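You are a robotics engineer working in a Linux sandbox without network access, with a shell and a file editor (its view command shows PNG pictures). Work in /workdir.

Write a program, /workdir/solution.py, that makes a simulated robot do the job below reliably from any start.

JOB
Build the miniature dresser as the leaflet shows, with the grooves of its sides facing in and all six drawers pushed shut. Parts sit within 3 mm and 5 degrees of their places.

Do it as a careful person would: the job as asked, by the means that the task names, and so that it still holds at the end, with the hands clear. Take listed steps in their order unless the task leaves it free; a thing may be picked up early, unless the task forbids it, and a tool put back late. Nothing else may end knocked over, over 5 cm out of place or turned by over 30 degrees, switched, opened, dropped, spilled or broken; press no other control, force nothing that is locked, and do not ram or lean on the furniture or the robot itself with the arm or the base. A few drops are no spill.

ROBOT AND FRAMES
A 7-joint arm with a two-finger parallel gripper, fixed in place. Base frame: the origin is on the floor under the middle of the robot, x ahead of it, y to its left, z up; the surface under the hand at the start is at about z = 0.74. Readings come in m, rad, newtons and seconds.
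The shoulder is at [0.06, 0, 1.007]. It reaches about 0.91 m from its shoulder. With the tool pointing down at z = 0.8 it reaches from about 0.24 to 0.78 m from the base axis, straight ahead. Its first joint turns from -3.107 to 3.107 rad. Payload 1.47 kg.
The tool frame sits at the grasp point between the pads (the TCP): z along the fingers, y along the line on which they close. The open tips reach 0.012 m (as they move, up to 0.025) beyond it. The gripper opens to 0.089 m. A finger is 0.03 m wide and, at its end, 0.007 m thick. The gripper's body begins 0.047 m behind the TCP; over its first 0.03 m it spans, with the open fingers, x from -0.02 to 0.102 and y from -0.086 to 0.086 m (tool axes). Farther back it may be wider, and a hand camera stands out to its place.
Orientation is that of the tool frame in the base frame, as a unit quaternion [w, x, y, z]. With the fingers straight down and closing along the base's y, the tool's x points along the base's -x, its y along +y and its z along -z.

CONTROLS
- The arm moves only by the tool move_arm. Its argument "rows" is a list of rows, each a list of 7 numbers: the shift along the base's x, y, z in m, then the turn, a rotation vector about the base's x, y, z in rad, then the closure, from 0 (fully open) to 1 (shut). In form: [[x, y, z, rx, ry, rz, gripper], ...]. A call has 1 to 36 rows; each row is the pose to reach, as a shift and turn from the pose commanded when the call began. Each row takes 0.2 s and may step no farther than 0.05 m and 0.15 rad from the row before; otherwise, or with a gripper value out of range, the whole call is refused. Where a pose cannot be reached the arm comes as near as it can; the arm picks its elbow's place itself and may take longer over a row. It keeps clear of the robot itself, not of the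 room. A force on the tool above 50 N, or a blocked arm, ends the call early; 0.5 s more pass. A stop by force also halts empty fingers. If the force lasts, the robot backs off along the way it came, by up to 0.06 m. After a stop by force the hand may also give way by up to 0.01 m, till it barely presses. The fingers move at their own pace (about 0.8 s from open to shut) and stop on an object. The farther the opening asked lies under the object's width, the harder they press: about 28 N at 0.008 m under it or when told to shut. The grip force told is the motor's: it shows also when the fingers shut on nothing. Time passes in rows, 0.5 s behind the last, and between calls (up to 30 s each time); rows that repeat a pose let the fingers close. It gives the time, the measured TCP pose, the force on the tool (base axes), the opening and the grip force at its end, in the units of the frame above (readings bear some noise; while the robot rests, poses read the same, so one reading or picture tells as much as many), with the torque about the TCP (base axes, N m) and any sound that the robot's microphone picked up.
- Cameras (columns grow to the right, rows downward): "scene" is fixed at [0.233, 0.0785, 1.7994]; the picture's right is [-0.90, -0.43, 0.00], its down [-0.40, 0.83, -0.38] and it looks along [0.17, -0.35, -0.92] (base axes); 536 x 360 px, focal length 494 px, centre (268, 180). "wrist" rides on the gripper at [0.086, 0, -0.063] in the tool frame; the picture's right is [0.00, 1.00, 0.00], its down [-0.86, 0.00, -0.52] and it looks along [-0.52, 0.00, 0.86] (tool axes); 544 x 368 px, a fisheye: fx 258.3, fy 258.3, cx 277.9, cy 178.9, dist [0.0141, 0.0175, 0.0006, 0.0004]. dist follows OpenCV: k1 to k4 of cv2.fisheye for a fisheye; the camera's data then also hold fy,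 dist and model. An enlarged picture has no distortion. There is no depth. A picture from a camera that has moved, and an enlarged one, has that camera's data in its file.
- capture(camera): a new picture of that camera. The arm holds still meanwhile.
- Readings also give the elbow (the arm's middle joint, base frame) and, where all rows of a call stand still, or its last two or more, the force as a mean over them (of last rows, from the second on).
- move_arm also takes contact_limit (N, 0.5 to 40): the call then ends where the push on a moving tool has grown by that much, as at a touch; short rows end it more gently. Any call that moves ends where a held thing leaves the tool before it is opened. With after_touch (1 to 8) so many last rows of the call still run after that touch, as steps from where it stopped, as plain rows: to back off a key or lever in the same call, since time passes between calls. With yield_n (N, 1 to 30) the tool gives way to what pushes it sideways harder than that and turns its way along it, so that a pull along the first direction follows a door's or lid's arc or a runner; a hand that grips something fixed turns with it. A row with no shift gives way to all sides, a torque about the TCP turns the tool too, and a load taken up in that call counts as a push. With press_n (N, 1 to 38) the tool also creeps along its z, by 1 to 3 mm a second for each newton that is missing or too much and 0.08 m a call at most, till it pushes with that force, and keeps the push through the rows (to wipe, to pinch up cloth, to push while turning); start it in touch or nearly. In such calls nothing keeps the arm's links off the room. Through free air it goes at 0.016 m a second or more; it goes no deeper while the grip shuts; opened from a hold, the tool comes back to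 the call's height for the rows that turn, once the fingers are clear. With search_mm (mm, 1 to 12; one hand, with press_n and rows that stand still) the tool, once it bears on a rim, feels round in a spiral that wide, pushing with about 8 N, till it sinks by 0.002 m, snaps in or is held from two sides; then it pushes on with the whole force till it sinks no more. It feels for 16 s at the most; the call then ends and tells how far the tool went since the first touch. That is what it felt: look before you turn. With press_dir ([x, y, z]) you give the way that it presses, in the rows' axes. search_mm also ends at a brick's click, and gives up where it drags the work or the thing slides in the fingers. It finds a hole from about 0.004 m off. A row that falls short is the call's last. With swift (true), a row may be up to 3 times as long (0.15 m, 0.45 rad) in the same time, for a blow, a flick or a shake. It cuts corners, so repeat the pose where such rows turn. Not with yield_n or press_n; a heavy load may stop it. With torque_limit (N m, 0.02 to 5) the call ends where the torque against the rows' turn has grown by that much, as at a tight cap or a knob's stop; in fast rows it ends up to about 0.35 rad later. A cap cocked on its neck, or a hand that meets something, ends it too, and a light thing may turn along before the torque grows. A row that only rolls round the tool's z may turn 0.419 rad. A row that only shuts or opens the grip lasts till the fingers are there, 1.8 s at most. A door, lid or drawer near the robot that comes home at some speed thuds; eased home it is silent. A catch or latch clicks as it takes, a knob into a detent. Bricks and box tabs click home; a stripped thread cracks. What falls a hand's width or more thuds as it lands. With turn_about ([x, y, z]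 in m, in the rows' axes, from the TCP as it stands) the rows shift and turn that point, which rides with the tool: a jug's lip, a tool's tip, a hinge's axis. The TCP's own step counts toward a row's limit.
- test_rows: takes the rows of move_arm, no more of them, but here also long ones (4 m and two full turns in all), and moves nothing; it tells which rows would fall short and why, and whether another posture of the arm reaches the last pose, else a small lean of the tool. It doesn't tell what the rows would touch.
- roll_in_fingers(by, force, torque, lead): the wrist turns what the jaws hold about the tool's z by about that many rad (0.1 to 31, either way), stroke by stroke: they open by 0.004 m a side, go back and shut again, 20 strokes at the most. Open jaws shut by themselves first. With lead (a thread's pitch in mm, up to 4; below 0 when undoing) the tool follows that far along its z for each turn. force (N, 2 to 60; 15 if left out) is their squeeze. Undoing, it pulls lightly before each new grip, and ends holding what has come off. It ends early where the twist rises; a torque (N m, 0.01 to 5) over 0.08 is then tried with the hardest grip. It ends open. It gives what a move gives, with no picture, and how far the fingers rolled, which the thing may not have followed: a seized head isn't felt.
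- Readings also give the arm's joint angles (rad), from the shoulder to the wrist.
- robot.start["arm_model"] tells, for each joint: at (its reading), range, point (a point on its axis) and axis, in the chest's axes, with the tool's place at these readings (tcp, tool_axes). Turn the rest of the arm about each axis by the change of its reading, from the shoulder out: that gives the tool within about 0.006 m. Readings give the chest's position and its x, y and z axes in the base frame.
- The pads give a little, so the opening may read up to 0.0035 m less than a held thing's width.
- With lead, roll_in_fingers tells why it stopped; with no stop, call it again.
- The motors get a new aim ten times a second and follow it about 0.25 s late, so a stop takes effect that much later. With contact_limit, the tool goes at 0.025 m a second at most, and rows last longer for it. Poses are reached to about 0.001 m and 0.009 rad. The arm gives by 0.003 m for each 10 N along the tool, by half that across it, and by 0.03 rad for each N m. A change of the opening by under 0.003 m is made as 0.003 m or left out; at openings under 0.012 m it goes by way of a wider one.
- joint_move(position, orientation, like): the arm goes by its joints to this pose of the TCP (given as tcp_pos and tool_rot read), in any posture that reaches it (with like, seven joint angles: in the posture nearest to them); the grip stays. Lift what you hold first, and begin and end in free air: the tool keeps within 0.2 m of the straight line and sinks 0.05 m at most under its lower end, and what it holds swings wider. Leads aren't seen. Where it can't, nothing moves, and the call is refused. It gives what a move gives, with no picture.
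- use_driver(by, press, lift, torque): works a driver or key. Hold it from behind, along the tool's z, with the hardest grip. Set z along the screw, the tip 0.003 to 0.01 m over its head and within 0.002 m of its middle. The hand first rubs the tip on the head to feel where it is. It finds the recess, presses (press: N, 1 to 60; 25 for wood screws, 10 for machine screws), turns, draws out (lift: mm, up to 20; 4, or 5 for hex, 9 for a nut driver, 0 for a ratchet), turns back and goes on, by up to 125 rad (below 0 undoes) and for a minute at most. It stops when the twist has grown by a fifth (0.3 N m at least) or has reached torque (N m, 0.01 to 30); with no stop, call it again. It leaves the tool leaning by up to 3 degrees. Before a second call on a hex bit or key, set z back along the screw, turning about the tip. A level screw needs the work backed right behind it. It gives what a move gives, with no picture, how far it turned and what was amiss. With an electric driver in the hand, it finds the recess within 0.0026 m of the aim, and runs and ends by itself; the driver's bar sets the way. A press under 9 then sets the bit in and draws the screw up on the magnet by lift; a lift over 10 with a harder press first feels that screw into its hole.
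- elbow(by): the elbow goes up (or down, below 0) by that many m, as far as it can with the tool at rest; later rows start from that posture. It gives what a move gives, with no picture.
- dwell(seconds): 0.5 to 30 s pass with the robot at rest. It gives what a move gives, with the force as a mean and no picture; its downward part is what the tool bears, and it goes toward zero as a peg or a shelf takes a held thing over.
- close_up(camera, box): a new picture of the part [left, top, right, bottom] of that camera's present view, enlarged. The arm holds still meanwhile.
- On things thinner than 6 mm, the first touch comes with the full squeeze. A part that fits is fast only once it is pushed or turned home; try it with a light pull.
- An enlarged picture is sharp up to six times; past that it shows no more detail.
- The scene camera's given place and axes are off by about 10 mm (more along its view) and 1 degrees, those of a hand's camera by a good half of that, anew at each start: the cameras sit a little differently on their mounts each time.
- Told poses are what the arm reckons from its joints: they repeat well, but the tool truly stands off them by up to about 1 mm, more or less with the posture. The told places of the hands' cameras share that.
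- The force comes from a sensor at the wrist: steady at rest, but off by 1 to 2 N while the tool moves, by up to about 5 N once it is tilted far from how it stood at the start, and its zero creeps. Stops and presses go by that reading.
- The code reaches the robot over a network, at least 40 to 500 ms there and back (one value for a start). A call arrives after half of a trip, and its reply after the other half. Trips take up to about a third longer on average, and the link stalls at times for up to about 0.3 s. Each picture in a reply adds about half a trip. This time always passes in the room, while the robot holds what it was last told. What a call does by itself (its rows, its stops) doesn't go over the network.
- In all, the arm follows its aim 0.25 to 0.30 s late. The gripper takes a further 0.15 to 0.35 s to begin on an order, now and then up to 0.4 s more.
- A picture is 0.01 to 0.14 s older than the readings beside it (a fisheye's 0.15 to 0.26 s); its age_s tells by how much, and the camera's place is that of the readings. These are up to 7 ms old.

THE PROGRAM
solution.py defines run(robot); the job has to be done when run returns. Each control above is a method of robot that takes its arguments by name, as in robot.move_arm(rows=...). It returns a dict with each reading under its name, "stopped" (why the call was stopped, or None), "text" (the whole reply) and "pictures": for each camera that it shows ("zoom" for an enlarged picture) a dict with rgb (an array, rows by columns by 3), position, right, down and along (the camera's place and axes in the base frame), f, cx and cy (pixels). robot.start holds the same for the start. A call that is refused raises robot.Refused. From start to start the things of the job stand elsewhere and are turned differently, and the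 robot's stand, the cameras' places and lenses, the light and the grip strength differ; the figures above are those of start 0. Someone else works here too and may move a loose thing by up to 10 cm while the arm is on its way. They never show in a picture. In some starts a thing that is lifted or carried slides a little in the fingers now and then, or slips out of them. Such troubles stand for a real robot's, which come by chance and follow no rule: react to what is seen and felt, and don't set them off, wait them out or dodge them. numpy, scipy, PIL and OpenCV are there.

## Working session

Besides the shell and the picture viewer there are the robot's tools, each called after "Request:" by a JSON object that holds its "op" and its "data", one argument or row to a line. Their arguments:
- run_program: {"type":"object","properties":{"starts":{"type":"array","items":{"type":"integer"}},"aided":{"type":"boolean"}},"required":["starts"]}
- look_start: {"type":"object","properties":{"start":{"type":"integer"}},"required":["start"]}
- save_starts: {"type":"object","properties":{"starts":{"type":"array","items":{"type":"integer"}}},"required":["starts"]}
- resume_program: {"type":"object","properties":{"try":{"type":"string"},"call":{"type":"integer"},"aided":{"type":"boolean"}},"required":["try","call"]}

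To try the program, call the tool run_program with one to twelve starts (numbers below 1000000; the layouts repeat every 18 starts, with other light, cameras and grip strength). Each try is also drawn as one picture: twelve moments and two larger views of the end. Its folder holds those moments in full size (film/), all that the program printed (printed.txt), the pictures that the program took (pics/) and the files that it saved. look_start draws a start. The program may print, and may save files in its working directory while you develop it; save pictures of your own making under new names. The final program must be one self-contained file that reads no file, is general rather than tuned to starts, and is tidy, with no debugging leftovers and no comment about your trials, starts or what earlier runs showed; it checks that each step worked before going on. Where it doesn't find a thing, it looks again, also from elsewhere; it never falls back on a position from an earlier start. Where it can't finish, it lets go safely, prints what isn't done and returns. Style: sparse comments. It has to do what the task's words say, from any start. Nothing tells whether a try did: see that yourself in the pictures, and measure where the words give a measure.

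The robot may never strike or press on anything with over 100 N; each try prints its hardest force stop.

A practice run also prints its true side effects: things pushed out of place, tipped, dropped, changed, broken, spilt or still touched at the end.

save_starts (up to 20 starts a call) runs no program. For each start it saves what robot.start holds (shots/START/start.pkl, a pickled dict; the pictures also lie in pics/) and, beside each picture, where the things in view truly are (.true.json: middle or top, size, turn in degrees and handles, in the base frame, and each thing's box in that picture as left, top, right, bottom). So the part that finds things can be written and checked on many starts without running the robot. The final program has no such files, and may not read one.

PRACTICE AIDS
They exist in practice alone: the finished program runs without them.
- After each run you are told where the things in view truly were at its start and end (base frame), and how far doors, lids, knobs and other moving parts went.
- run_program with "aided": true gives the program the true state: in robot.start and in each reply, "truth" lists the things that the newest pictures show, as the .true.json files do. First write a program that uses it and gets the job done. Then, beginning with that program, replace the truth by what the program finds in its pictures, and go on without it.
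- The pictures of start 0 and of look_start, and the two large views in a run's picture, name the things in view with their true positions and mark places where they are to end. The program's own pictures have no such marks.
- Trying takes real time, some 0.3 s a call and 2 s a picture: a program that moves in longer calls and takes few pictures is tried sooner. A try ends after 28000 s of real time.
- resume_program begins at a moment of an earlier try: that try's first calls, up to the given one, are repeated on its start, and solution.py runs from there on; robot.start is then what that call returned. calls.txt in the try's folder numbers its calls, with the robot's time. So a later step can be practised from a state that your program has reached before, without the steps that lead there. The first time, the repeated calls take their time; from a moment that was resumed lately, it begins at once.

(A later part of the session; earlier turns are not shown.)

```bash
cd /workdir && wc -l src/*.py && cat src/70_job.py
```

```text
  180 src/10_geom.py
   78 src/20_parts.py
  125 src/25_kinds.py
  186 src/30_vision.py
  104 src/35_search.py
  170 src/40_arm.py
  228 src/50_bench.py
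  182 src/60_scout.py
  153 src/65_plan.py
  383 src/70_job.py
 1789 total
# ---------------------------------------------------------------- the job

class Builder(Planner):
    """Takes the parts and fits them. `place` is the dresser's pose as the last picture had it, which cancels the
    errors of the arm and the camera."""

    def __init__(self, robot):
        super().__init__(robot)
        self.pick, self.lost, self.place, self.done = None, None, self.site, set()

    # ------------------------------------------------------------ taking and setting down

    def sight(self, part):
        """Measures a loose part from close by. False if it lies otherwise than was thought."""
        view, was, kind = self.arm.look_at(part.corners, 11), part.pose, part.kind
        sigma = (1.5, 3, 0.6, 4, 0.3, 3) if kind.thin else (3, 3, 1.5, 2, 2, 3)
        fit = self.study(part, view, frame(self.site[:3, :3], part.centre), sigma)
        part.pose = fit.pose
        if fit.support < (0.45 if self.likeness(part, [view]) > 0.25 else 0.65):
            part.pose = was
            raise Trouble(f"the {kind.name} isn't where it was")
        if kind.name in ("side", "drawer") and not self.identify(part, [view], 8):
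            return False
        part.pose = fit.pose
        return np.abs(part.corners - apply(was, kind.bulk.corners)).max() < 6 * MM

    def take(self, pick):
        """Picks a part up. False if it has to be planned anew."""
        self.pick, pick.part.pose = pick, pick.pose
        self.travel(pick.tool @ shift(z=-STANDOFF), pick.joints)
        self.arm.grip(pick.grasp.width + 2 * pick.room)
        if not self.sight(pick.part):
            return False
        pick.pose, pick.tool = pick.part.pose, pick.part.pose @ pick.grasp.pose
        self.grab(pick, (pick.tool @ shift(z=-45), 10), (pick.tool, 5))
        return True

    def grab(self, pick, *legs):
        """Goes in along these legs, grips and lifts."""
        arm, start = self.arm, self.arm.aim
        if arm.move(*legs, touch=6):
            arm.grip(max(0.0, pick.grasp.width - 9))
            if self.gripping():
                self.held, self.hold = pick.part, inv(arm.pose) @ pick.pose
                pick.hold = self.hold
                arm.go(shift(z=25) @ arm.aim, 5)
                self.check_hold(10)
                return
            arm.grip(pick.grasp.width + 2 * pick.room)
        arm.go(start, 8)
        raise Trouble(f"the fingers didn't get hold of the {pick.part.kind.name}")

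    def scoop(self, slot, pick):
        """Lays a flat rail over the top's front edge, then tilts it up with one finger and takes it by its faces."""
        part, lift = pick.part, shift(z=-6.5)
        self.set_down(self.site @ LEDGE)
        pick = self.pick = self.choose([Pick(part, self.site @ SCOOPED, grasp, 6, 0) for grasp in SLANTED],
                                       lambda p: self.way_in(slot, part, p.grasp, 0))
        if not pick:
            raise Trouble("it can't be reached from below")
        self.arm.grip(pick.grasp.width + 2 * pick.room)
        self.travel(lift @ pick.tool @ shift(z=-STANDOFF), pick.joints)
        if not self.locate(self.arm.look_at(part.corners, 40), slot):
            raise Trouble("the dresser isn't where it was")
        pick.pose, pick.tool = self.place @ SCOOPED, self.place @ SCOOPED @ pick.grasp.pose
        self.grab(pick, (lift @ pick.tool @ shift(z=-30), 8), (lift @ pick.tool, 3), (pick.tool, 2))

    def gripping(self):
        return abs(self.arm.opening - self.pick.grasp.width) < 2.4

    def check_hold(self, margin, need=0.35):
        """Measures how the held part sits in the fingers, and gives the picture."""
        part, kind = self.held, self.held.kind
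        view = self.arm.look_at(apply(self.arm.pose @ self.hold, kind.shape.corners), margin)
        # An edge-on view tells little, so each such fit starts from the hold as it was taken, lest errors add up.
        part.pose, pads = view.tool @ (self.pick.hold if kind.thin else self.hold), view.tool @ shift(z=12)
        doubts = [(1, 1, 2, 1, 0.8, 1), (0.7, 0.08, (3, 1, 4, 1, 2, 1))] if kind.thin else [
            (0.8, 0.4, 0.7, 0.4, 0.6, 0.6), (0.85, 0.03, (2, 0.4, 2, 0.6, 3, 1)), (0.58, 0.08, (7, 0.5, 7, 1, 10, 1.5))]
        fit = widen(lambda sigma: self.study(part, view, pads, sigma), *doubts)
        if fit.support < need or not self.gripping():
            raise Trouble(f"the {kind.name} isn't seen in the fingers")
        if fit.support > 0.35:
            part.pose, self.hold = fit.pose, inv(view.tool) @ fit.pose
        return view

    def let_go(self, way=None):
        """Opens the fingers and draws back, along the tool or by this shift."""
        arm, part, self.held = self.arm, self.held, None
        part.pose = arm.pose @ self.hold
        arm.grip(self.pick.grasp.width + 8)
        arm.go(arm.aim @ shift(z=-STANDOFF) if way is None else way @ arm.aim, 8)

    def set_down(self, pose, seed=None):
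        tool = pose @ inv(self.hold)
        way = self.strain([shift(z=25) @ tool, tool])
        if not way and seed is None:
            raise Trouble("the place is out of reach")
        self.travel(shift(z=25) @ tool, way.joints if way else seed)
        self.check_hold(10, need=0)
        tool = pose @ inv(self.hold)
        self.arm.move((shift(z=15) @ tool, 4), (shift(z=5) @ tool, 4), (shift(z=-1.5) @ tool, 1), touch=4)
        self.let_go()

    def make_room(self, slot):
        """Moves a part to a free place, to take it better or to get it out of the way."""
        wanted = [p for p in self.loose if p.kind is slot.kind]
        centres = [p.centre for p in wanted] + [(self.site @ slot.approach)[:3, 3]]
        blockers = self.blockers(slot, slot.kind.grasps[0])

        def rank(part):
            return 0.05 * part.moves - (part in blockers) + min(norm(part.centre - c) for c in centres)

        for part in sorted((p for p in self.loose if wanted and p.kind in HANDLES and rank(p) < 0.2), key=rank):
            if found := self.plan_move(slot, part):
                if self.take(found[0]):
                    part.moves += 1
                    self.set_down(found[1])
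                return
        raise Trouble(f"no {slot.kind.name} can be brought to its place")

    # ------------------------------------------------------------ fitting

    def locate(self, view, slot):
        """Takes the dresser's pose from a view. False if the view doesn't show it."""
        fit = self.match(view, slot)
        shown = fit.support > (0.36 if gap(fit.pose, self.place)[0] < 2 else 0.47)
        if shown:
            self.place = fit.pose
            self.follow(fit.pose)
        return shown

    def tool_for(self, pose):
        return self.place @ pose @ inv(self.hold)

    def outward(self, slot, distance):
        return shift(*(self.site[:3, :3] @ slot.out * distance))

    def standing(self, slot):
        """How far each corner of the held part stands out from its seat (mm)."""
        corners, pose = slot.kind.shape.corners, inv(self.place) @ self.arm.pose @ self.hold
        return (apply(pose, corners) - apply(slot.seat, corners)) @ slot.out / MM

    def gauge(self, slot):
        """Measures the held part and the dresser in one picture. False if it doesn't show the dresser."""
        return self.locate(self.check_hold(20), slot)

    def line_up(self, slot):
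        for first in (True, False, False, False):
            if not self.gauge(slot) and first:
                raise Trouble("the dresser isn't where it was")
            goal = self.tool_for(slot.at(slot.stroke + 2.5))
            length, angle = gap(self.arm.pose, goal)
            self.arm.move((goal, 3), touch=6)
            if length < 2.5 and angle < 1.2:
                return

    def feed(self, slot, nudge, *legs):
        self.arm.move(*((self.tool_for(nudge @ slot.at(out)), pace) for out, pace in legs), touch=5)
        self.gauge(slot)
        return self.standing(slot)

    def back_out(self, slot, clear):
        """Draws the held part straight out, till it is this far (mm) from engaging."""
        self.arm.go(self.outward(slot, max(0.0, slot.stroke + clear - self.standing(slot).min())) @ self.arm.aim, 2.5)

    def push_in(self, slot, stop):
        """Lines the held part up and feeds it in, backing out for another try where it catches."""
        for nudge in slot.nudges:
            self.line_up(slot)
            if slot.slides:
                out = self.feed(slot, nudge, (slot.stroke + 1.5, 1), (slot.stroke - 7, 1))
                if out.mean() < slot.stroke - 3.5:
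                    out = self.feed(slot, nudge, (stop, 2))
            else:
                out = self.feed(slot, nudge, (slot.stroke + 1.5, 1), (slot.stroke - 5, 1), (2, 2.5), (-1.5, 1))
            if out.max() < (stop + 9 if slot.slides else slot.stroke - 5):
                return out.mean()
            self.back_out(slot, 4)
        raise Trouble("it doesn't go in")

    def shut(self, slot, out):
        """Pushes a shelf or drawer home with the fingertips, one each side of the knob."""
        arm, opening = self.arm, 22
        # The higher a drawer lies, the farther the back leans away behind it until `snug` has been at it.
        height, overlap, end = (9, 0, -0.028 * slot.seat[2, 3] / MM) if slot.kind.name == "drawer" else (-1, 3, 0.3)
        for lean in (18, 15, 24):
            tips = shift(0, -24, height) @ DOWN @ turn("y", -lean) @ shift(15, 0, overlap - tip(opening))
            ready, near, flush, home = (self.place @ slot.at(d) @ tips for d in (out + 18, out + 3, min(out, 3), end))
            if way := self.strain([ready, home]):
                arm.grip(opening)
                self.travel(ready, way.joints)
                arm.move((near, 5), (flush, 2.5), (home, 1), touch=9)
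                arm.go(shift(z=42) @ self.outward(slot, 28) @ arm.aim, 10)
                arm.grip(72)
                return
        raise Trouble("the fingers can't reach it to push it shut")

    def snug(self):
        """Drawers drag their shelves in, which tips the back in its groove. One fingertip draws it upright again."""
        arm, opening, slot = self.arm, 80, SLOTS[3]
        tips = min((shift(0, 25.2, 66) @ turn("x", -11) @ shift(y=-opening / 2) @ turn("z", side) @ DOWN
                    @ shift(z=-tip(opening)) for side in (90, 270)), key=lambda t: gap(arm.aim, self.site @ t)[1])
        behind = shift(y=7) @ tips
        if way := self.strain([self.site @ behind @ shift(z=-STANDOFF), self.site @ tips]):
            arm.grip(opening)
            self.travel(self.site @ behind @ shift(z=-STANDOFF), way.joints)
            if self.locate(arm.look_at(self.base.corners, 50), slot):
                if arm.move((self.place @ behind, 5), touch=4):
                    arm.move((self.place @ tips, 1), touch=4)
                    arm.go(self.place @ behind, 3)
                arm.go(arm.aim @ shift(z=-STANDOFF), 8)

    def spot(self, part, view):
        """The pose of a fitted part in the dresser's frame, if the view shows it in or before its place."""
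        slot, kind, was = part.slot, part.kind, part.pose
        if slot.slides:
            guesses = [(0, kind.front, (0.4, 4, 0.25, 0.3, 0.3, 0.5))]
            guesses += [(out, kind.bulk, (0.6, 5, 0.8, 2, 0.5, 1.5)) for out in (12, 24, 36)]
        else:
            guesses = [(0, kind.bulk, (1, 1.5, 1.5, 1.5, 1, 1)), (slot.stroke / 2, kind.bulk, (3, 3, 5, 3, 3, 2))]
        for out, shape, sigma in guesses:
            part.pose = self.place @ slot.at(out)
            fit = self.measure(part, [view], sigma, shape)
            part.pose = was
            if fit.support > (0.6 if out else 0.48):
                return inv(self.place) @ fit.pose
        return None

    def examine(self, part):
        """How far a fitted part stands out of its place (mm), and whether it sits well. Doubt gets a second look."""
        slot, middle, verdicts = part.slot, part.kind.shape.middle, []
        for sides in ((), (0, 20, -20), (-35, 35, -60, 60)):
            if sides and not self.visit(self.vantage(part.centre, 230, side, 12) for side in sides):
                continue
            view = self.arm.look_at(apply(self.site @ slot.seat, part.kind.bulk.corners), 22)
            seen = self.spot(part, view) if self.locate(view, slot) else None
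            if seen is not None:
                offset, angle = (apply(seen, middle) - apply(slot.seat, middle)) / MM, gap(seen, slot.seat)[1]
                out = offset @ slot.out
                sits = -3.2 < out < 2.3 and norm(offset - out * slot.out) < 2.5 and angle < 4
                part.pose = self.site @ (slot.seat if sits and angle < 0.8 else seen)
                verdicts.append((out, sits))
                if sits or slot.slides or len(verdicts) > 1:
                    break
        if not verdicts:
            self.lost = part
            raise Trouble("it isn't seen in its place")
        return verdicts[-1]

    def confirm(self, part):
        """Checks a fitted part. One that slides is pushed again if need be; any other is then taken anew."""
        slot = part.slot
        self.done.discard(slot)
        out, sits = self.examine(part)
        for _ in range(2):
            if slot.slides and out > 1.5:
                self.shut(slot, out)
                out, sits = self.examine(part)
        if not sits:
            part.slot = slot if slot.slides else None
            raise Trouble("it doesn't sit in its place")
        self.done.add(slot)

    def install(self, slot):
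        part = self.held
        way = self.way_in(slot, part, Grasp(inv(self.hold), self.pick.grasp.width), -3)
        if not way:
            raise Trouble("it can't be fitted as it is held")
        self.place = self.site
        self.travel(self.tool_for(slot.approach), way.joints)
        try:
            out = self.push_in(slot, way.stop)
        except (Trouble, self.robot.Refused):
            self.back_out(slot, 18)
            raise
        part.slot = slot
        self.let_go(self.outward(slot, 38) if slot.slides else None)
        if slot.slides:
            self.shut(slot, out)
        part.pose = self.site @ slot.seat

    # ------------------------------------------------------------ the steps

    def step(self, slot):
        """Does the next thing that this slot needs."""
        wanted = [p for p in self.loose if p.kind is slot.kind]
        if fitted := [p for p in self.parts if p.slot is slot]:
            self.confirm(fitted[0])
        elif pick := self.plan(slot, wanted):
            if self.take(pick):
                self.install(slot)
        elif pick := slot.name == "rail" and self.plan_flat(wanted):
            if self.take(pick):
                self.scoop(slot, pick)
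                self.install(slot)
        else:
            self.make_room(slot)

    def recover(self, slot):
        """Puts back what is still held, and looks again where things may have changed."""
        pick, centre = self.pick, self.arm.pose[:3, 3]
        if self.held and self.gripping():
            self.failed.append(pick.tool)
            self.set_down(pick.pose, pick.joints)
            centre = pick.part.centre
        elif pick and not self.held:
            self.failed.append(pick.tool)
        lost, self.held, self.lost, self.pick = self.held or self.lost, None, None, None
        count = len(self.parts) + (not any(p.kind is slot.kind and p.slot in (None, slot) for p in self.parts))
        if lost:
            self.parts.remove(lost)
        self.review(count, centre)
        self.find_dresser(slot)
        if lost and lost.kind is slot.kind and self.lacking(slot.kind) and len(self.parts) < count:
            lost.slot, lost.pose = slot, self.site @ slot.seat
            self.parts.append(lost)

    def fill(self, slot):
        self.pick, self.failed, self.setbacks, troubled = None, [], 0, False
        for _ in range(20):
            try:
                if troubled:
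                    self.recover(slot)
                troubled = False
                self.step(slot)
            except (Trouble, self.robot.Refused) as trouble:
                print(f"{slot.name}: {trouble}")
                self.setbacks, troubled = self.setbacks + 1, True
            if slot in self.done or self.setbacks > 6:
                break
        if slot not in self.done:
            raise Trouble(f"the {slot.name} couldn't be fitted")

    def prepare(self):
        for last in (False, False, True):
            try:
                self.find_base()
                self.calibrate()
                break
            except Trouble:
                if last:
                    raise
        self.review(len(SLOTS))
        self.holders = [p.corners for p in self.parts if p.kind.name != "drawer"]

    def assemble(self):
        """Fills the slots in the leaflet's order, then checks the drawers once more from the front."""
        for slot in SLOTS:
            if slot not in self.done:
                self.fill(slot)
        with contextlib.suppress(Trouble):
            self.snug()
        self.visit(self.vantage(apply(self.site, np.array([0, -27, 45]) * MM), 220, side, 12) for side in (0, 20, -20))
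        for slot in SLOTS:
            if slot.kind.name == "drawer":
                self.fill(slot)

    def build(self):
        self.prepare()
        self.assemble()

    def withdraw(self):
        """Sets down what is still held, and takes the hand well clear."""
        if self.held and self.gripping():
            try:
                self.set_down(self.pick.pose, self.pick.joints)
            except Trouble:
                if self.held:
                    self.arm.move((shift(z=-350) @ self.arm.aim, 5), touch=4)
                    self.let_go()
        self.held = None
        self.overlook(self.base.centre, 380)


def run(robot):
    builder = Builder(robot)
    for task in (builder.build, builder.withdraw):
        try:
            task()
        except (Trouble, robot.Refused) as trouble:
            print(f"Stopped: {trouble}.")
    undone = [slot.name for slot in SLOTS if slot not in builder.done]
    print(f"Not done: {', '.join(undone)}." if undone else "The dresser is built and its drawers are shut.")
```

```bash
cd /workdir && cat src/65_plan.py src/60_scout.py
```

```text
# ---------------------------------------------------------------- choosing how to take and bring a part

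class Pick:
    """A way to take a part: its pose (of those that look alike), the grasp, and the room at each finger."""

    def __init__(self, part, pose, grasp, room, cost):
        self.part, self.pose, self.grasp, self.room, self.cost = part, pose, grasp, room, cost
        self.tool, self.joints, self.hold = pose @ grasp.pose, None, inv(grasp.pose)


Way = collections.namedtuple("Way", "joints cost stop")


def tight(clearance):
    return max(0.0, 5 - clearance) ** 2 / 8


class Planner(Scout):
    def strain(self, poses):
        """A posture that carries the tool through these poses, with its cost; None if there is none."""
        best = None
        for first in self.arm.chain.postures(poses[0]):
            path = [first] + [self.arm.chain.solve(pose, first) for pose in poses[1:]]
            if all(q is not None and apart(q, first) < 1.2 for q in path):
                cost = 0.15 * apart(first, self.arm.joints) + max(
                    abs(q[2]) + 2 * max(0, 0.9 - q[3]) + 2 * max(0, q[3] - 2.7) + 2 * max(0, abs(q[6]) - 2.7) for q in path)
                if best is None or cost < best.cost:
                    best = Way(first, cost, 0)
        return best

    def way_in(self, slot, part, grasp, need):
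        """How to fit a part that is held like this; None if it can't be done."""
        cloud, first = self.cloud(part), self.site @ slot.approach @ grasp.pose
        shut, wide = Hand.at(grasp.width), Hand.at(grasp.width + 8)
        for stop in slot.stops:
            last = self.site @ slot.at(stop) @ grasp.pose
            coming = [between(first, last, s) for s in (0, 0.5, 1)]
            leaving = coming if slot.slides else [last @ shift(z=-back) for back in (0, 15, 35)]
            clear = min(self.clearance(hand, pose, cloud) for hand, poses in ((shut, coming), (wide, leaving))
                        for pose in poses)
            way = self.strain([first, last, shift(z=25) @ first]) if clear > need else None
            if way:
                return Way(way.joints, way.cost + tight(clear) + 0.1 * (stop - slot.stops[0]), stop)
        return None

    def way_down(self, part, pose, grasp):
        """How to set down a part that is held like this; None if it can't be done."""
        cloud, tool = self.cloud(part), pose @ grasp.pose
        clear = min(self.clearance(Hand.at(grasp.width + more), tool @ shift(z=-back), cloud)
                    for more, back in ((0, 0), (8, 0), (8, 25)))
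        return self.strain([shift(z=25) @ tool, tool, tool @ shift(z=-STANDOFF)]) if clear > 0.8 else None

    def raised(self, part, pose, grasp):
        """The grasp, moved up until the fingers clear what the part lies on; None if too little is left to hold."""
        rise = 1.7 - self.clearance(Hand.at(grasp.width), pose @ grasp.pose, np.zeros((0, 3)))
        if rise <= 0:
            return grasp
        moved = inv(pose) @ shift(z=rise) @ pose @ grasp.pose
        x, y, z = apply(inv(moved), part.kind.shape.points).T / MM
        held = (np.abs(x) < 14) & (y > grasp.width / 2 - 1.5) & (np.abs(z - tip(grasp.width) + 10) < 9)
        return Grasp(moved, grasp.width, grasp.cost + rise / 10) if held.sum() >= 5 else None

    def picks(self, part, grasps):
        """The ways to take this part with a clear hand, whether in reach or not."""
        cloud, others = self.cloud(), self.cloud(part)
        for same, grasp in itertools.product(part.kind.same, grasps):
            pose = part.pose @ same
            grasp = (pose @ grasp.pose)[2, 2] < -0.6 and self.raised(part, pose, grasp)
            if not grasp:
                continue
            tool = pose @ grasp.pose
            clear, room = max((min(self.clearance(Hand.at(grasp.width + 2 * room), tool @ shift(z=-back), cloud)
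                                   for back in (0, 25)), room) for room in (9, 7, 5, 3.5))
            clear = min(clear, self.clearance(Hand.at(grasp.width), tool, others))
            if clear > 1.5 and self.clearance(Hand.at(grasp.width + 4), tool, cloud) > 1:
                eye = (tool @ shift(z=-STANDOFF) @ CAMERA)[:3, 3]
                failures = sum(gap(tool, other)[0] < 8 and gap(tool, other)[1] < 4 for other in self.failed)
                yield Pick(part, pose, grasp, room, grasp.cost + tight(clear) + 2 * self.hidden(part, eye) + 2 * failures)

    def hidden(self, part, eye):
        points = apply(part.pose, part.kind.shape.skin[::7])
        hidden = np.zeros(len(points), bool)
        for other in [self.base] + self.parts:
            if other is not part and norm(other.centre - part.centre) < 0.2:
                back = inv(other.pose)
                hidden |= other.kind.shape.hides(apply(back, eye), apply(back, points))
        return hidden.mean()

    def choose(self, picks, onward):
        """The cheapest pick in reach for which there is a way onward."""
        best = None
        for pick in sorted(picks, key=lambda p: p.cost):
            if best and pick.cost >= best.cost:
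                break
            way = self.strain([pick.tool @ shift(z=-STANDOFF), pick.tool, shift(z=25) @ pick.tool])
            then = way and onward(pick)
            if then:
                pick.joints, pick.cost = way.joints, pick.cost + way.cost + then.cost
                best = pick if best is None or pick.cost < best.cost else best
        return best

    def blockers(self, slot, grasp=None):
        """The loose parts that lie where a part would come in, or the hand that holds it so."""
        bodies = [(slot.kind.bulk, pose) for pose in (slot.approach, slot.at(slot.stroke))]
        if grasp and slot.slides:
            bodies += [(Hand.at(grasp.width + 8), pose @ grasp.pose) for pose in (slot.approach, slot.at(slot.stops[0]))]
        return [p for p in self.loose if any(
            body.distance(apply(inv(self.site @ pose) @ p.pose, p.kind.bulk.skin)) < 5 for body, pose in bodies)]

    def plan(self, slot, parts):
        blockers = self.blockers(slot)
        picks = [pick for part in parts if all(b is part for b in blockers) for pick in self.picks(part, slot.kind.grasps)]
        need = 0.5 - 0.8 * min(self.setbacks, 3)
        return self.choose(picks, lambda pick: self.way_in(slot, pick.part, pick.grasp, need))

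    def plan_flat(self, rails):
        return self.choose([pick for rail in rails for pick in self.picks(rail, FLAT)],
                           lambda pick: self.way_down(pick.part, self.site @ LEDGE, pick.grasp))

    def free_places(self, part):
        """Spots on the open board, the handiest first."""
        taken = apply(inv(self.home), np.vstack([self.cloud(part)] + self.holders))[:, :2] / MM
        spots = np.array([(x, y) for x in range(-360, 391, 15) for y in range(-185, 61, 15) if abs(x) > 135 or y < -165])
        room = cKDTree(taken).query(spots)[0] - part.kind.bulk.radius / MM
        points = apply(self.home, np.c_[spots, 0 * room] * MM)
        cost = (8 * np.abs(norm(points[:, :2] - self.arm.chain.shoulder[:2], axis=1) - 0.48) + (45 - room).clip(0) / 20
                + norm(points - part.centre, axis=1))
        found = []
        for k in np.argsort(cost):
            if room[k] > 14 and len(found) < 6 and all(norm(spots[k] - other) > 50 for other in found):
                found.append(spots[k])
        return found

    def plan_move(self, slot, part):
        """A pick and a new resting pose from which the part is easier to fit, or is out of the way."""
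        picks, was = list(self.picks(part, HANDLES[part.kind])), part.pose
        upness = max((was @ same)[2, 2] for same in part.kind.same)
        rests = [rot for rot, lift in part.kind.rests if lift == 0 and rot[2, 2] > min(0.9, upness + 0.5)]
        for rot, spot in itertools.product(rests, self.free_places(part) if picks else ()):
            goals = []
            for yaw in range(0, 360, 30):
                part.pose = self.home @ shift(*spot) @ turn("z", yaw) @ resting(part.kind.bulk, rot)
                if part.kind is not slot.kind or rot[2, 2] < 0.9:
                    goals.append((gap(was, part.pose)[1], part.pose))
                elif later := self.choose(self.picks(part, slot.kind.grasps), lambda pick: Way(None, 0, 0)):
                    goals.append((later.cost, part.pose))
            part.pose = was
            for _, goal in sorted(goals, key=lambda g: g[0]):
                if pick := self.choose(map(copy.copy, picks), lambda p: self.way_down(part, goal, p.grasp)):
                    return pick, goal
        return None


# ---------------------------------------------------------------- looking for the parts

class Scout(Bench):
    """Finds the base and the loose parts."""

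    STATIONS = ([(x, 5) for x in (-340, -155, 30, 215, 400)] + [(x, -150) for x in (400, 215, 30, -155, -340)],
                [(x, y) for x, y in zip(np.linspace(-420, 460, 12), itertools.cycle((40, -190)))])

    def find_base(self):
        arm, template = self.arm, Template(BASE, UPRIGHT)
        room, start = shift(z=WORKTOP - TABLE), arm.pose
        self.floor = min(275, (start[2, 3] - room[2, 3]) / MM - 45)
        views = [View(self.robot.start["pictures"]["scene"]), arm.view(self.robot.start["pictures"]["wrist"])]
        for angle in (35, -35, 70, -70, 110, -110, 0):
            guesses = [g for v in views for g in Chart([v], room, ((-300, 860), (-860, 860)), 4).find(template, 2)]
            for score, pose in sorted(guesses, key=lambda g: -g[0])[:3]:
                self.home = self.base.pose = pose
                if score > 0.28 and self.overlook(pose[:3, 3], 420) and self.confirm_base(template):
                    self.floor = ABOVE_ALL
                    return
            shoulder = frame(pos=arm.chain.shoulder)
            self.visit([shoulder @ turn("z", angle) @ inv(shoulder) @ start])
            views = [View(self.robot.capture(camera="scene")["pictures"]["scene"]), arm.look()]
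        raise Trouble("the dresser's base wasn't found")

    def confirm_base(self, template):
        view = self.arm.look_at(self.base.corners, 50)
        pose = Chart([view], self.home, ((-160, 160), (-160, 160))).find(template, 1)[0][1]
        fits = [self.measure(Part(self.base.kind, pose @ turn("z", angle)), [view], (2, 2, 5, 0.5, 0.5, 1.5))
                for angle in (0, 180)]
        best = max(fits, key=lambda f: f.support)
        if best.support > 0.68:
            self.home = self.base.pose = level(best.pose)
        return best.support > 0.68

    def find_dresser(self, slot):
        """Looks for the dresser round its last place, in case it has been pushed away."""
        if not self.overlook(self.base.centre, 380):
            return
        view, was = self.arm.look_at(self.base.corners, 120), self.site
        topped = any(p.kind.name == "top" for p in self.built)
        template = Template(TOP, UPRIGHT, HEIGHT - BOARD) if topped else Template(BASE, UPRIGHT)
        fits = []
        for pose in [was] + [pose for _, pose in Chart([view], was, ((-130, 130), (-130, 130))).find(template, 3)]:
            self.follow(pose if pose[:3, 0] @ was[:3, 0] > 0 else pose @ turn("z", 180))
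            fits.append(self.match(view, slot))
        best = max(fits, key=lambda f: f.support)
        self.follow(best.pose if best.support > 0.5 else was)

    def survey(self, spots):
        views = []
        for x, y in spots:
            if self.overlook(apply(self.home, np.array([x, y, BOARD]) * MM), 310):
                if self.arm.opening < 85:
                    self.arm.grip(89)
                views.append(self.arm.look())
        return views

    def get_bearings(self, views):
        """Learns the board's hue in this light, and where the foot of the leaflet's white sheet stands."""
        board = np.random.default_rng(0).uniform(DECK.points.min(axis=0), DECK.points.max(axis=0), (500, 3))
        self.board_hue = np.median(self.hues(self.base, board, views), axis=0)
        x, y = np.meshgrid(np.arange(-400, 400, 4.0), np.arange(100, 170, 2.0))
        points, votes = apply(self.home, np.stack([x, y, 0 * x + TABLE], axis=-1).reshape(-1, 3) * MM), 0
        for view in views:
            pixels = view.project(points).reshape(*x.shape, 2)
            _, green, blue = np.moveaxis(view.sample(pixels) + 4, -1, 0)
            white = (np.log(green / blue) < self.board_hue[1] - 0.12) & (green > 45)
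            votes = votes + view.within(pixels) * np.where(white, 1, -1)
        columns = (votes > 0).sum(axis=0) > 1
        xs, feet = x[0, columns], y[(votes > 0).argmax(axis=0)[columns], 0]
        if len(xs) > 80:
            slope, foot = theilslopes(feet, xs, method="joint")[:2]
            xs = xs[np.abs(feet - foot - slope * xs) < 5]
            if np.ptp(xs) > 400:
                self.leaflet = leaflet(xs[0] - 10, xs[-1] + 10, (foot + slope * xs).min() - 4)

    # ------------------------------------------------------------ judging a guess

    def hues(self, part, points, views):
        """The hues that the views show at these points of a part."""
        colours = [np.zeros((0, 3))]
        for view in views:
            seen = apply(inv(view.pose) @ part.pose, points)
            pixels = view.pixels(seen)
            shown = view.within(pixels)
            for body, pose in self.covers(view, part):
                back = inv(pose)
                shown &= ~body.hides(back[:3, 3], apply(back, seen))
            if shown.any():
                colours.append(view.sample(pixels[shown, None])[:, 0])
        return -np.diff(np.log(np.vstack(colours) + 4), axis=1)

    def likeness(self, part, views):
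        """How well the part's picture agrees with its wood, from 0 to 1."""
        middle, doubt = part.kind.wood
        off = (self.hues(part, part.kind.shape.core, views) - self.board_hue - middle) / doubt
        return np.exp(-0.5 * (off ** 2).sum(axis=1)).sum() / max(1, len(off))

    def judge(self, part, views):
        """Fits a guess to the views, allowing for a tilt if need be, and gives its quality."""
        views = part.shown_in(views)
        if not views:
            return 0.0
        fit = widen(lambda sigma: self.measure(part, views, sigma), (2, 2, 2, 2, 2, 3), (0.65, 0.08, (2, 2, 3, 9, 9, 3)))
        part.pose = fit.pose
        return (fit.support + fit.balance) / 2 * min(1.0, 0.5 + self.likeness(part, views))

    def identify(self, part, views, margin=0.0):
        """Makes the part whichever of its look-alikes the views bear out best. True if it stays as it was."""
        kind, pose, options = part.kind, part.pose, []
        for part.kind, turned in itertools.product(kind.twins, kind.turns):
            part.pose = pose @ turned
            fit = self.measure(part, views, (1.2, 1.2, 1.2, 1.5, 1.5, 1.5))
            unchanged = part.kind is kind and any(np.allclose(turned, same) for same in kind.same)
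            options.append((fit.evidence + margin * unchanged, unchanged, part.kind, fit.pose))
        _, unchanged, part.kind, part.pose = max(options, key=lambda o: o[0])
        return unchanged

    def inspect(self, part, views, doubtful):
        """Adds the views that a guess lacks: both faces of what stands on edge, a closer one of what is in doubt."""
        thin = part.pose[:3, np.argmin(part.kind.shape.high - part.kind.shape.low)]
        for normal in (thin, -thin) if abs(thin[2]) < 0.5 else ():
            rays = [v.pose[:3, 3] - part.centre for v in part.shown_in(views, 0.9)]
            if not any(0.28 < normal @ ray / norm(ray) < 0.7 for ray in rays):
                x, y, _ = normal @ self.home[:3, :3]
                if self.visit(self.vantage(part.centre, 280, np.arctan2(x, -y) / DEG + swing, tilt - 31)
                              for tilt in (26, 18) for swing in (20, -20, 45, -45)):
                    views.append(self.arm.look_at(part.corners, 50))
        if doubtful and self.overlook(part.centre, 260):
            views.append(self.arm.look_at(part.corners, 25))

    # ------------------------------------------------------------ searching

    def lacking(self, kind):
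        return sum(p.kind is kind for p in self.parts) < kind.count

    def overlaps(self, part):
        core = apply(part.pose, part.kind.shape.core)
        return any(np.mean([s.depth(apply(inv(other.pose), core)) < 1.2 * MM for s in other.kind.shape.solids], axis=1)
                   .sum() > 0.2 for other in [self.base] + self.parts if norm(other.centre - part.centre) < 0.1)

    def search(self, views, area):
        """Adds the parts that are lacking, as far as the views show them in the area."""
        chart = Chart(views, self.home, area, 2.5)
        for rests in (slice(0, 1), slice(1, None)):
            guesses = [Part(kind, pose) for kind in KINDS.values() if self.lacking(kind)
                       for rest in kind.rests[rests] for _, pose in chart.find(Template(kind.bulk, *rest), 20)]
            guesses = [(self.judge(part, views), part) for part in guesses
                       if not self.overlaps(part) and self.likeness(part, views) > 0.3]
            for quality, part in sorted(guesses, key=lambda g: -g[0]):
                if quality < 0.38 or self.overlaps(part) or not any(map(self.lacking, part.kind.twins)):
                    continue
                self.inspect(part, views, quality < 0.56)
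                self.identify(part, part.shown_in(views))
                if self.lacking(part.kind) and self.judge(part, views) > 0.47:
                    self.parts.append(part)

    def review(self, count, centre=None):
        """Looks round a place, then everywhere, until it is known where so many parts lie."""
        self.floor, rounds = ABOVE_ALL, list(self.STATIONS)
        if centre is not None:
            x, y, _ = apply(inv(self.home), centre) / MM
            rounds.insert(0, [(x - 65, y + 40), (x + 65, y + 40), (x, y - 70)])
            rounds = [np.clip(spots + self.dice.normal(0, 12, np.shape(spots)), (-440, -210), (480, 50))
                      for spots in rounds]
        for spots in rounds:
            views = self.survey(spots)
            if not views:
                continue
            if self.board_hue is None:
                self.get_bearings(views)
            for part in self.loose:
                if part.shown_in(views, 0.95) and self.judge(part, views) < 0.45:
                    self.parts.remove(part)
            low, high = np.clip([np.min(spots, axis=0) - 150, np.max(spots, axis=0) + 150], (-560, -270), (580, 150))
            self.search(views, list(zip(low, high)))
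            if len(self.parts) >= count:
                break
        self.floor = TABLE
```

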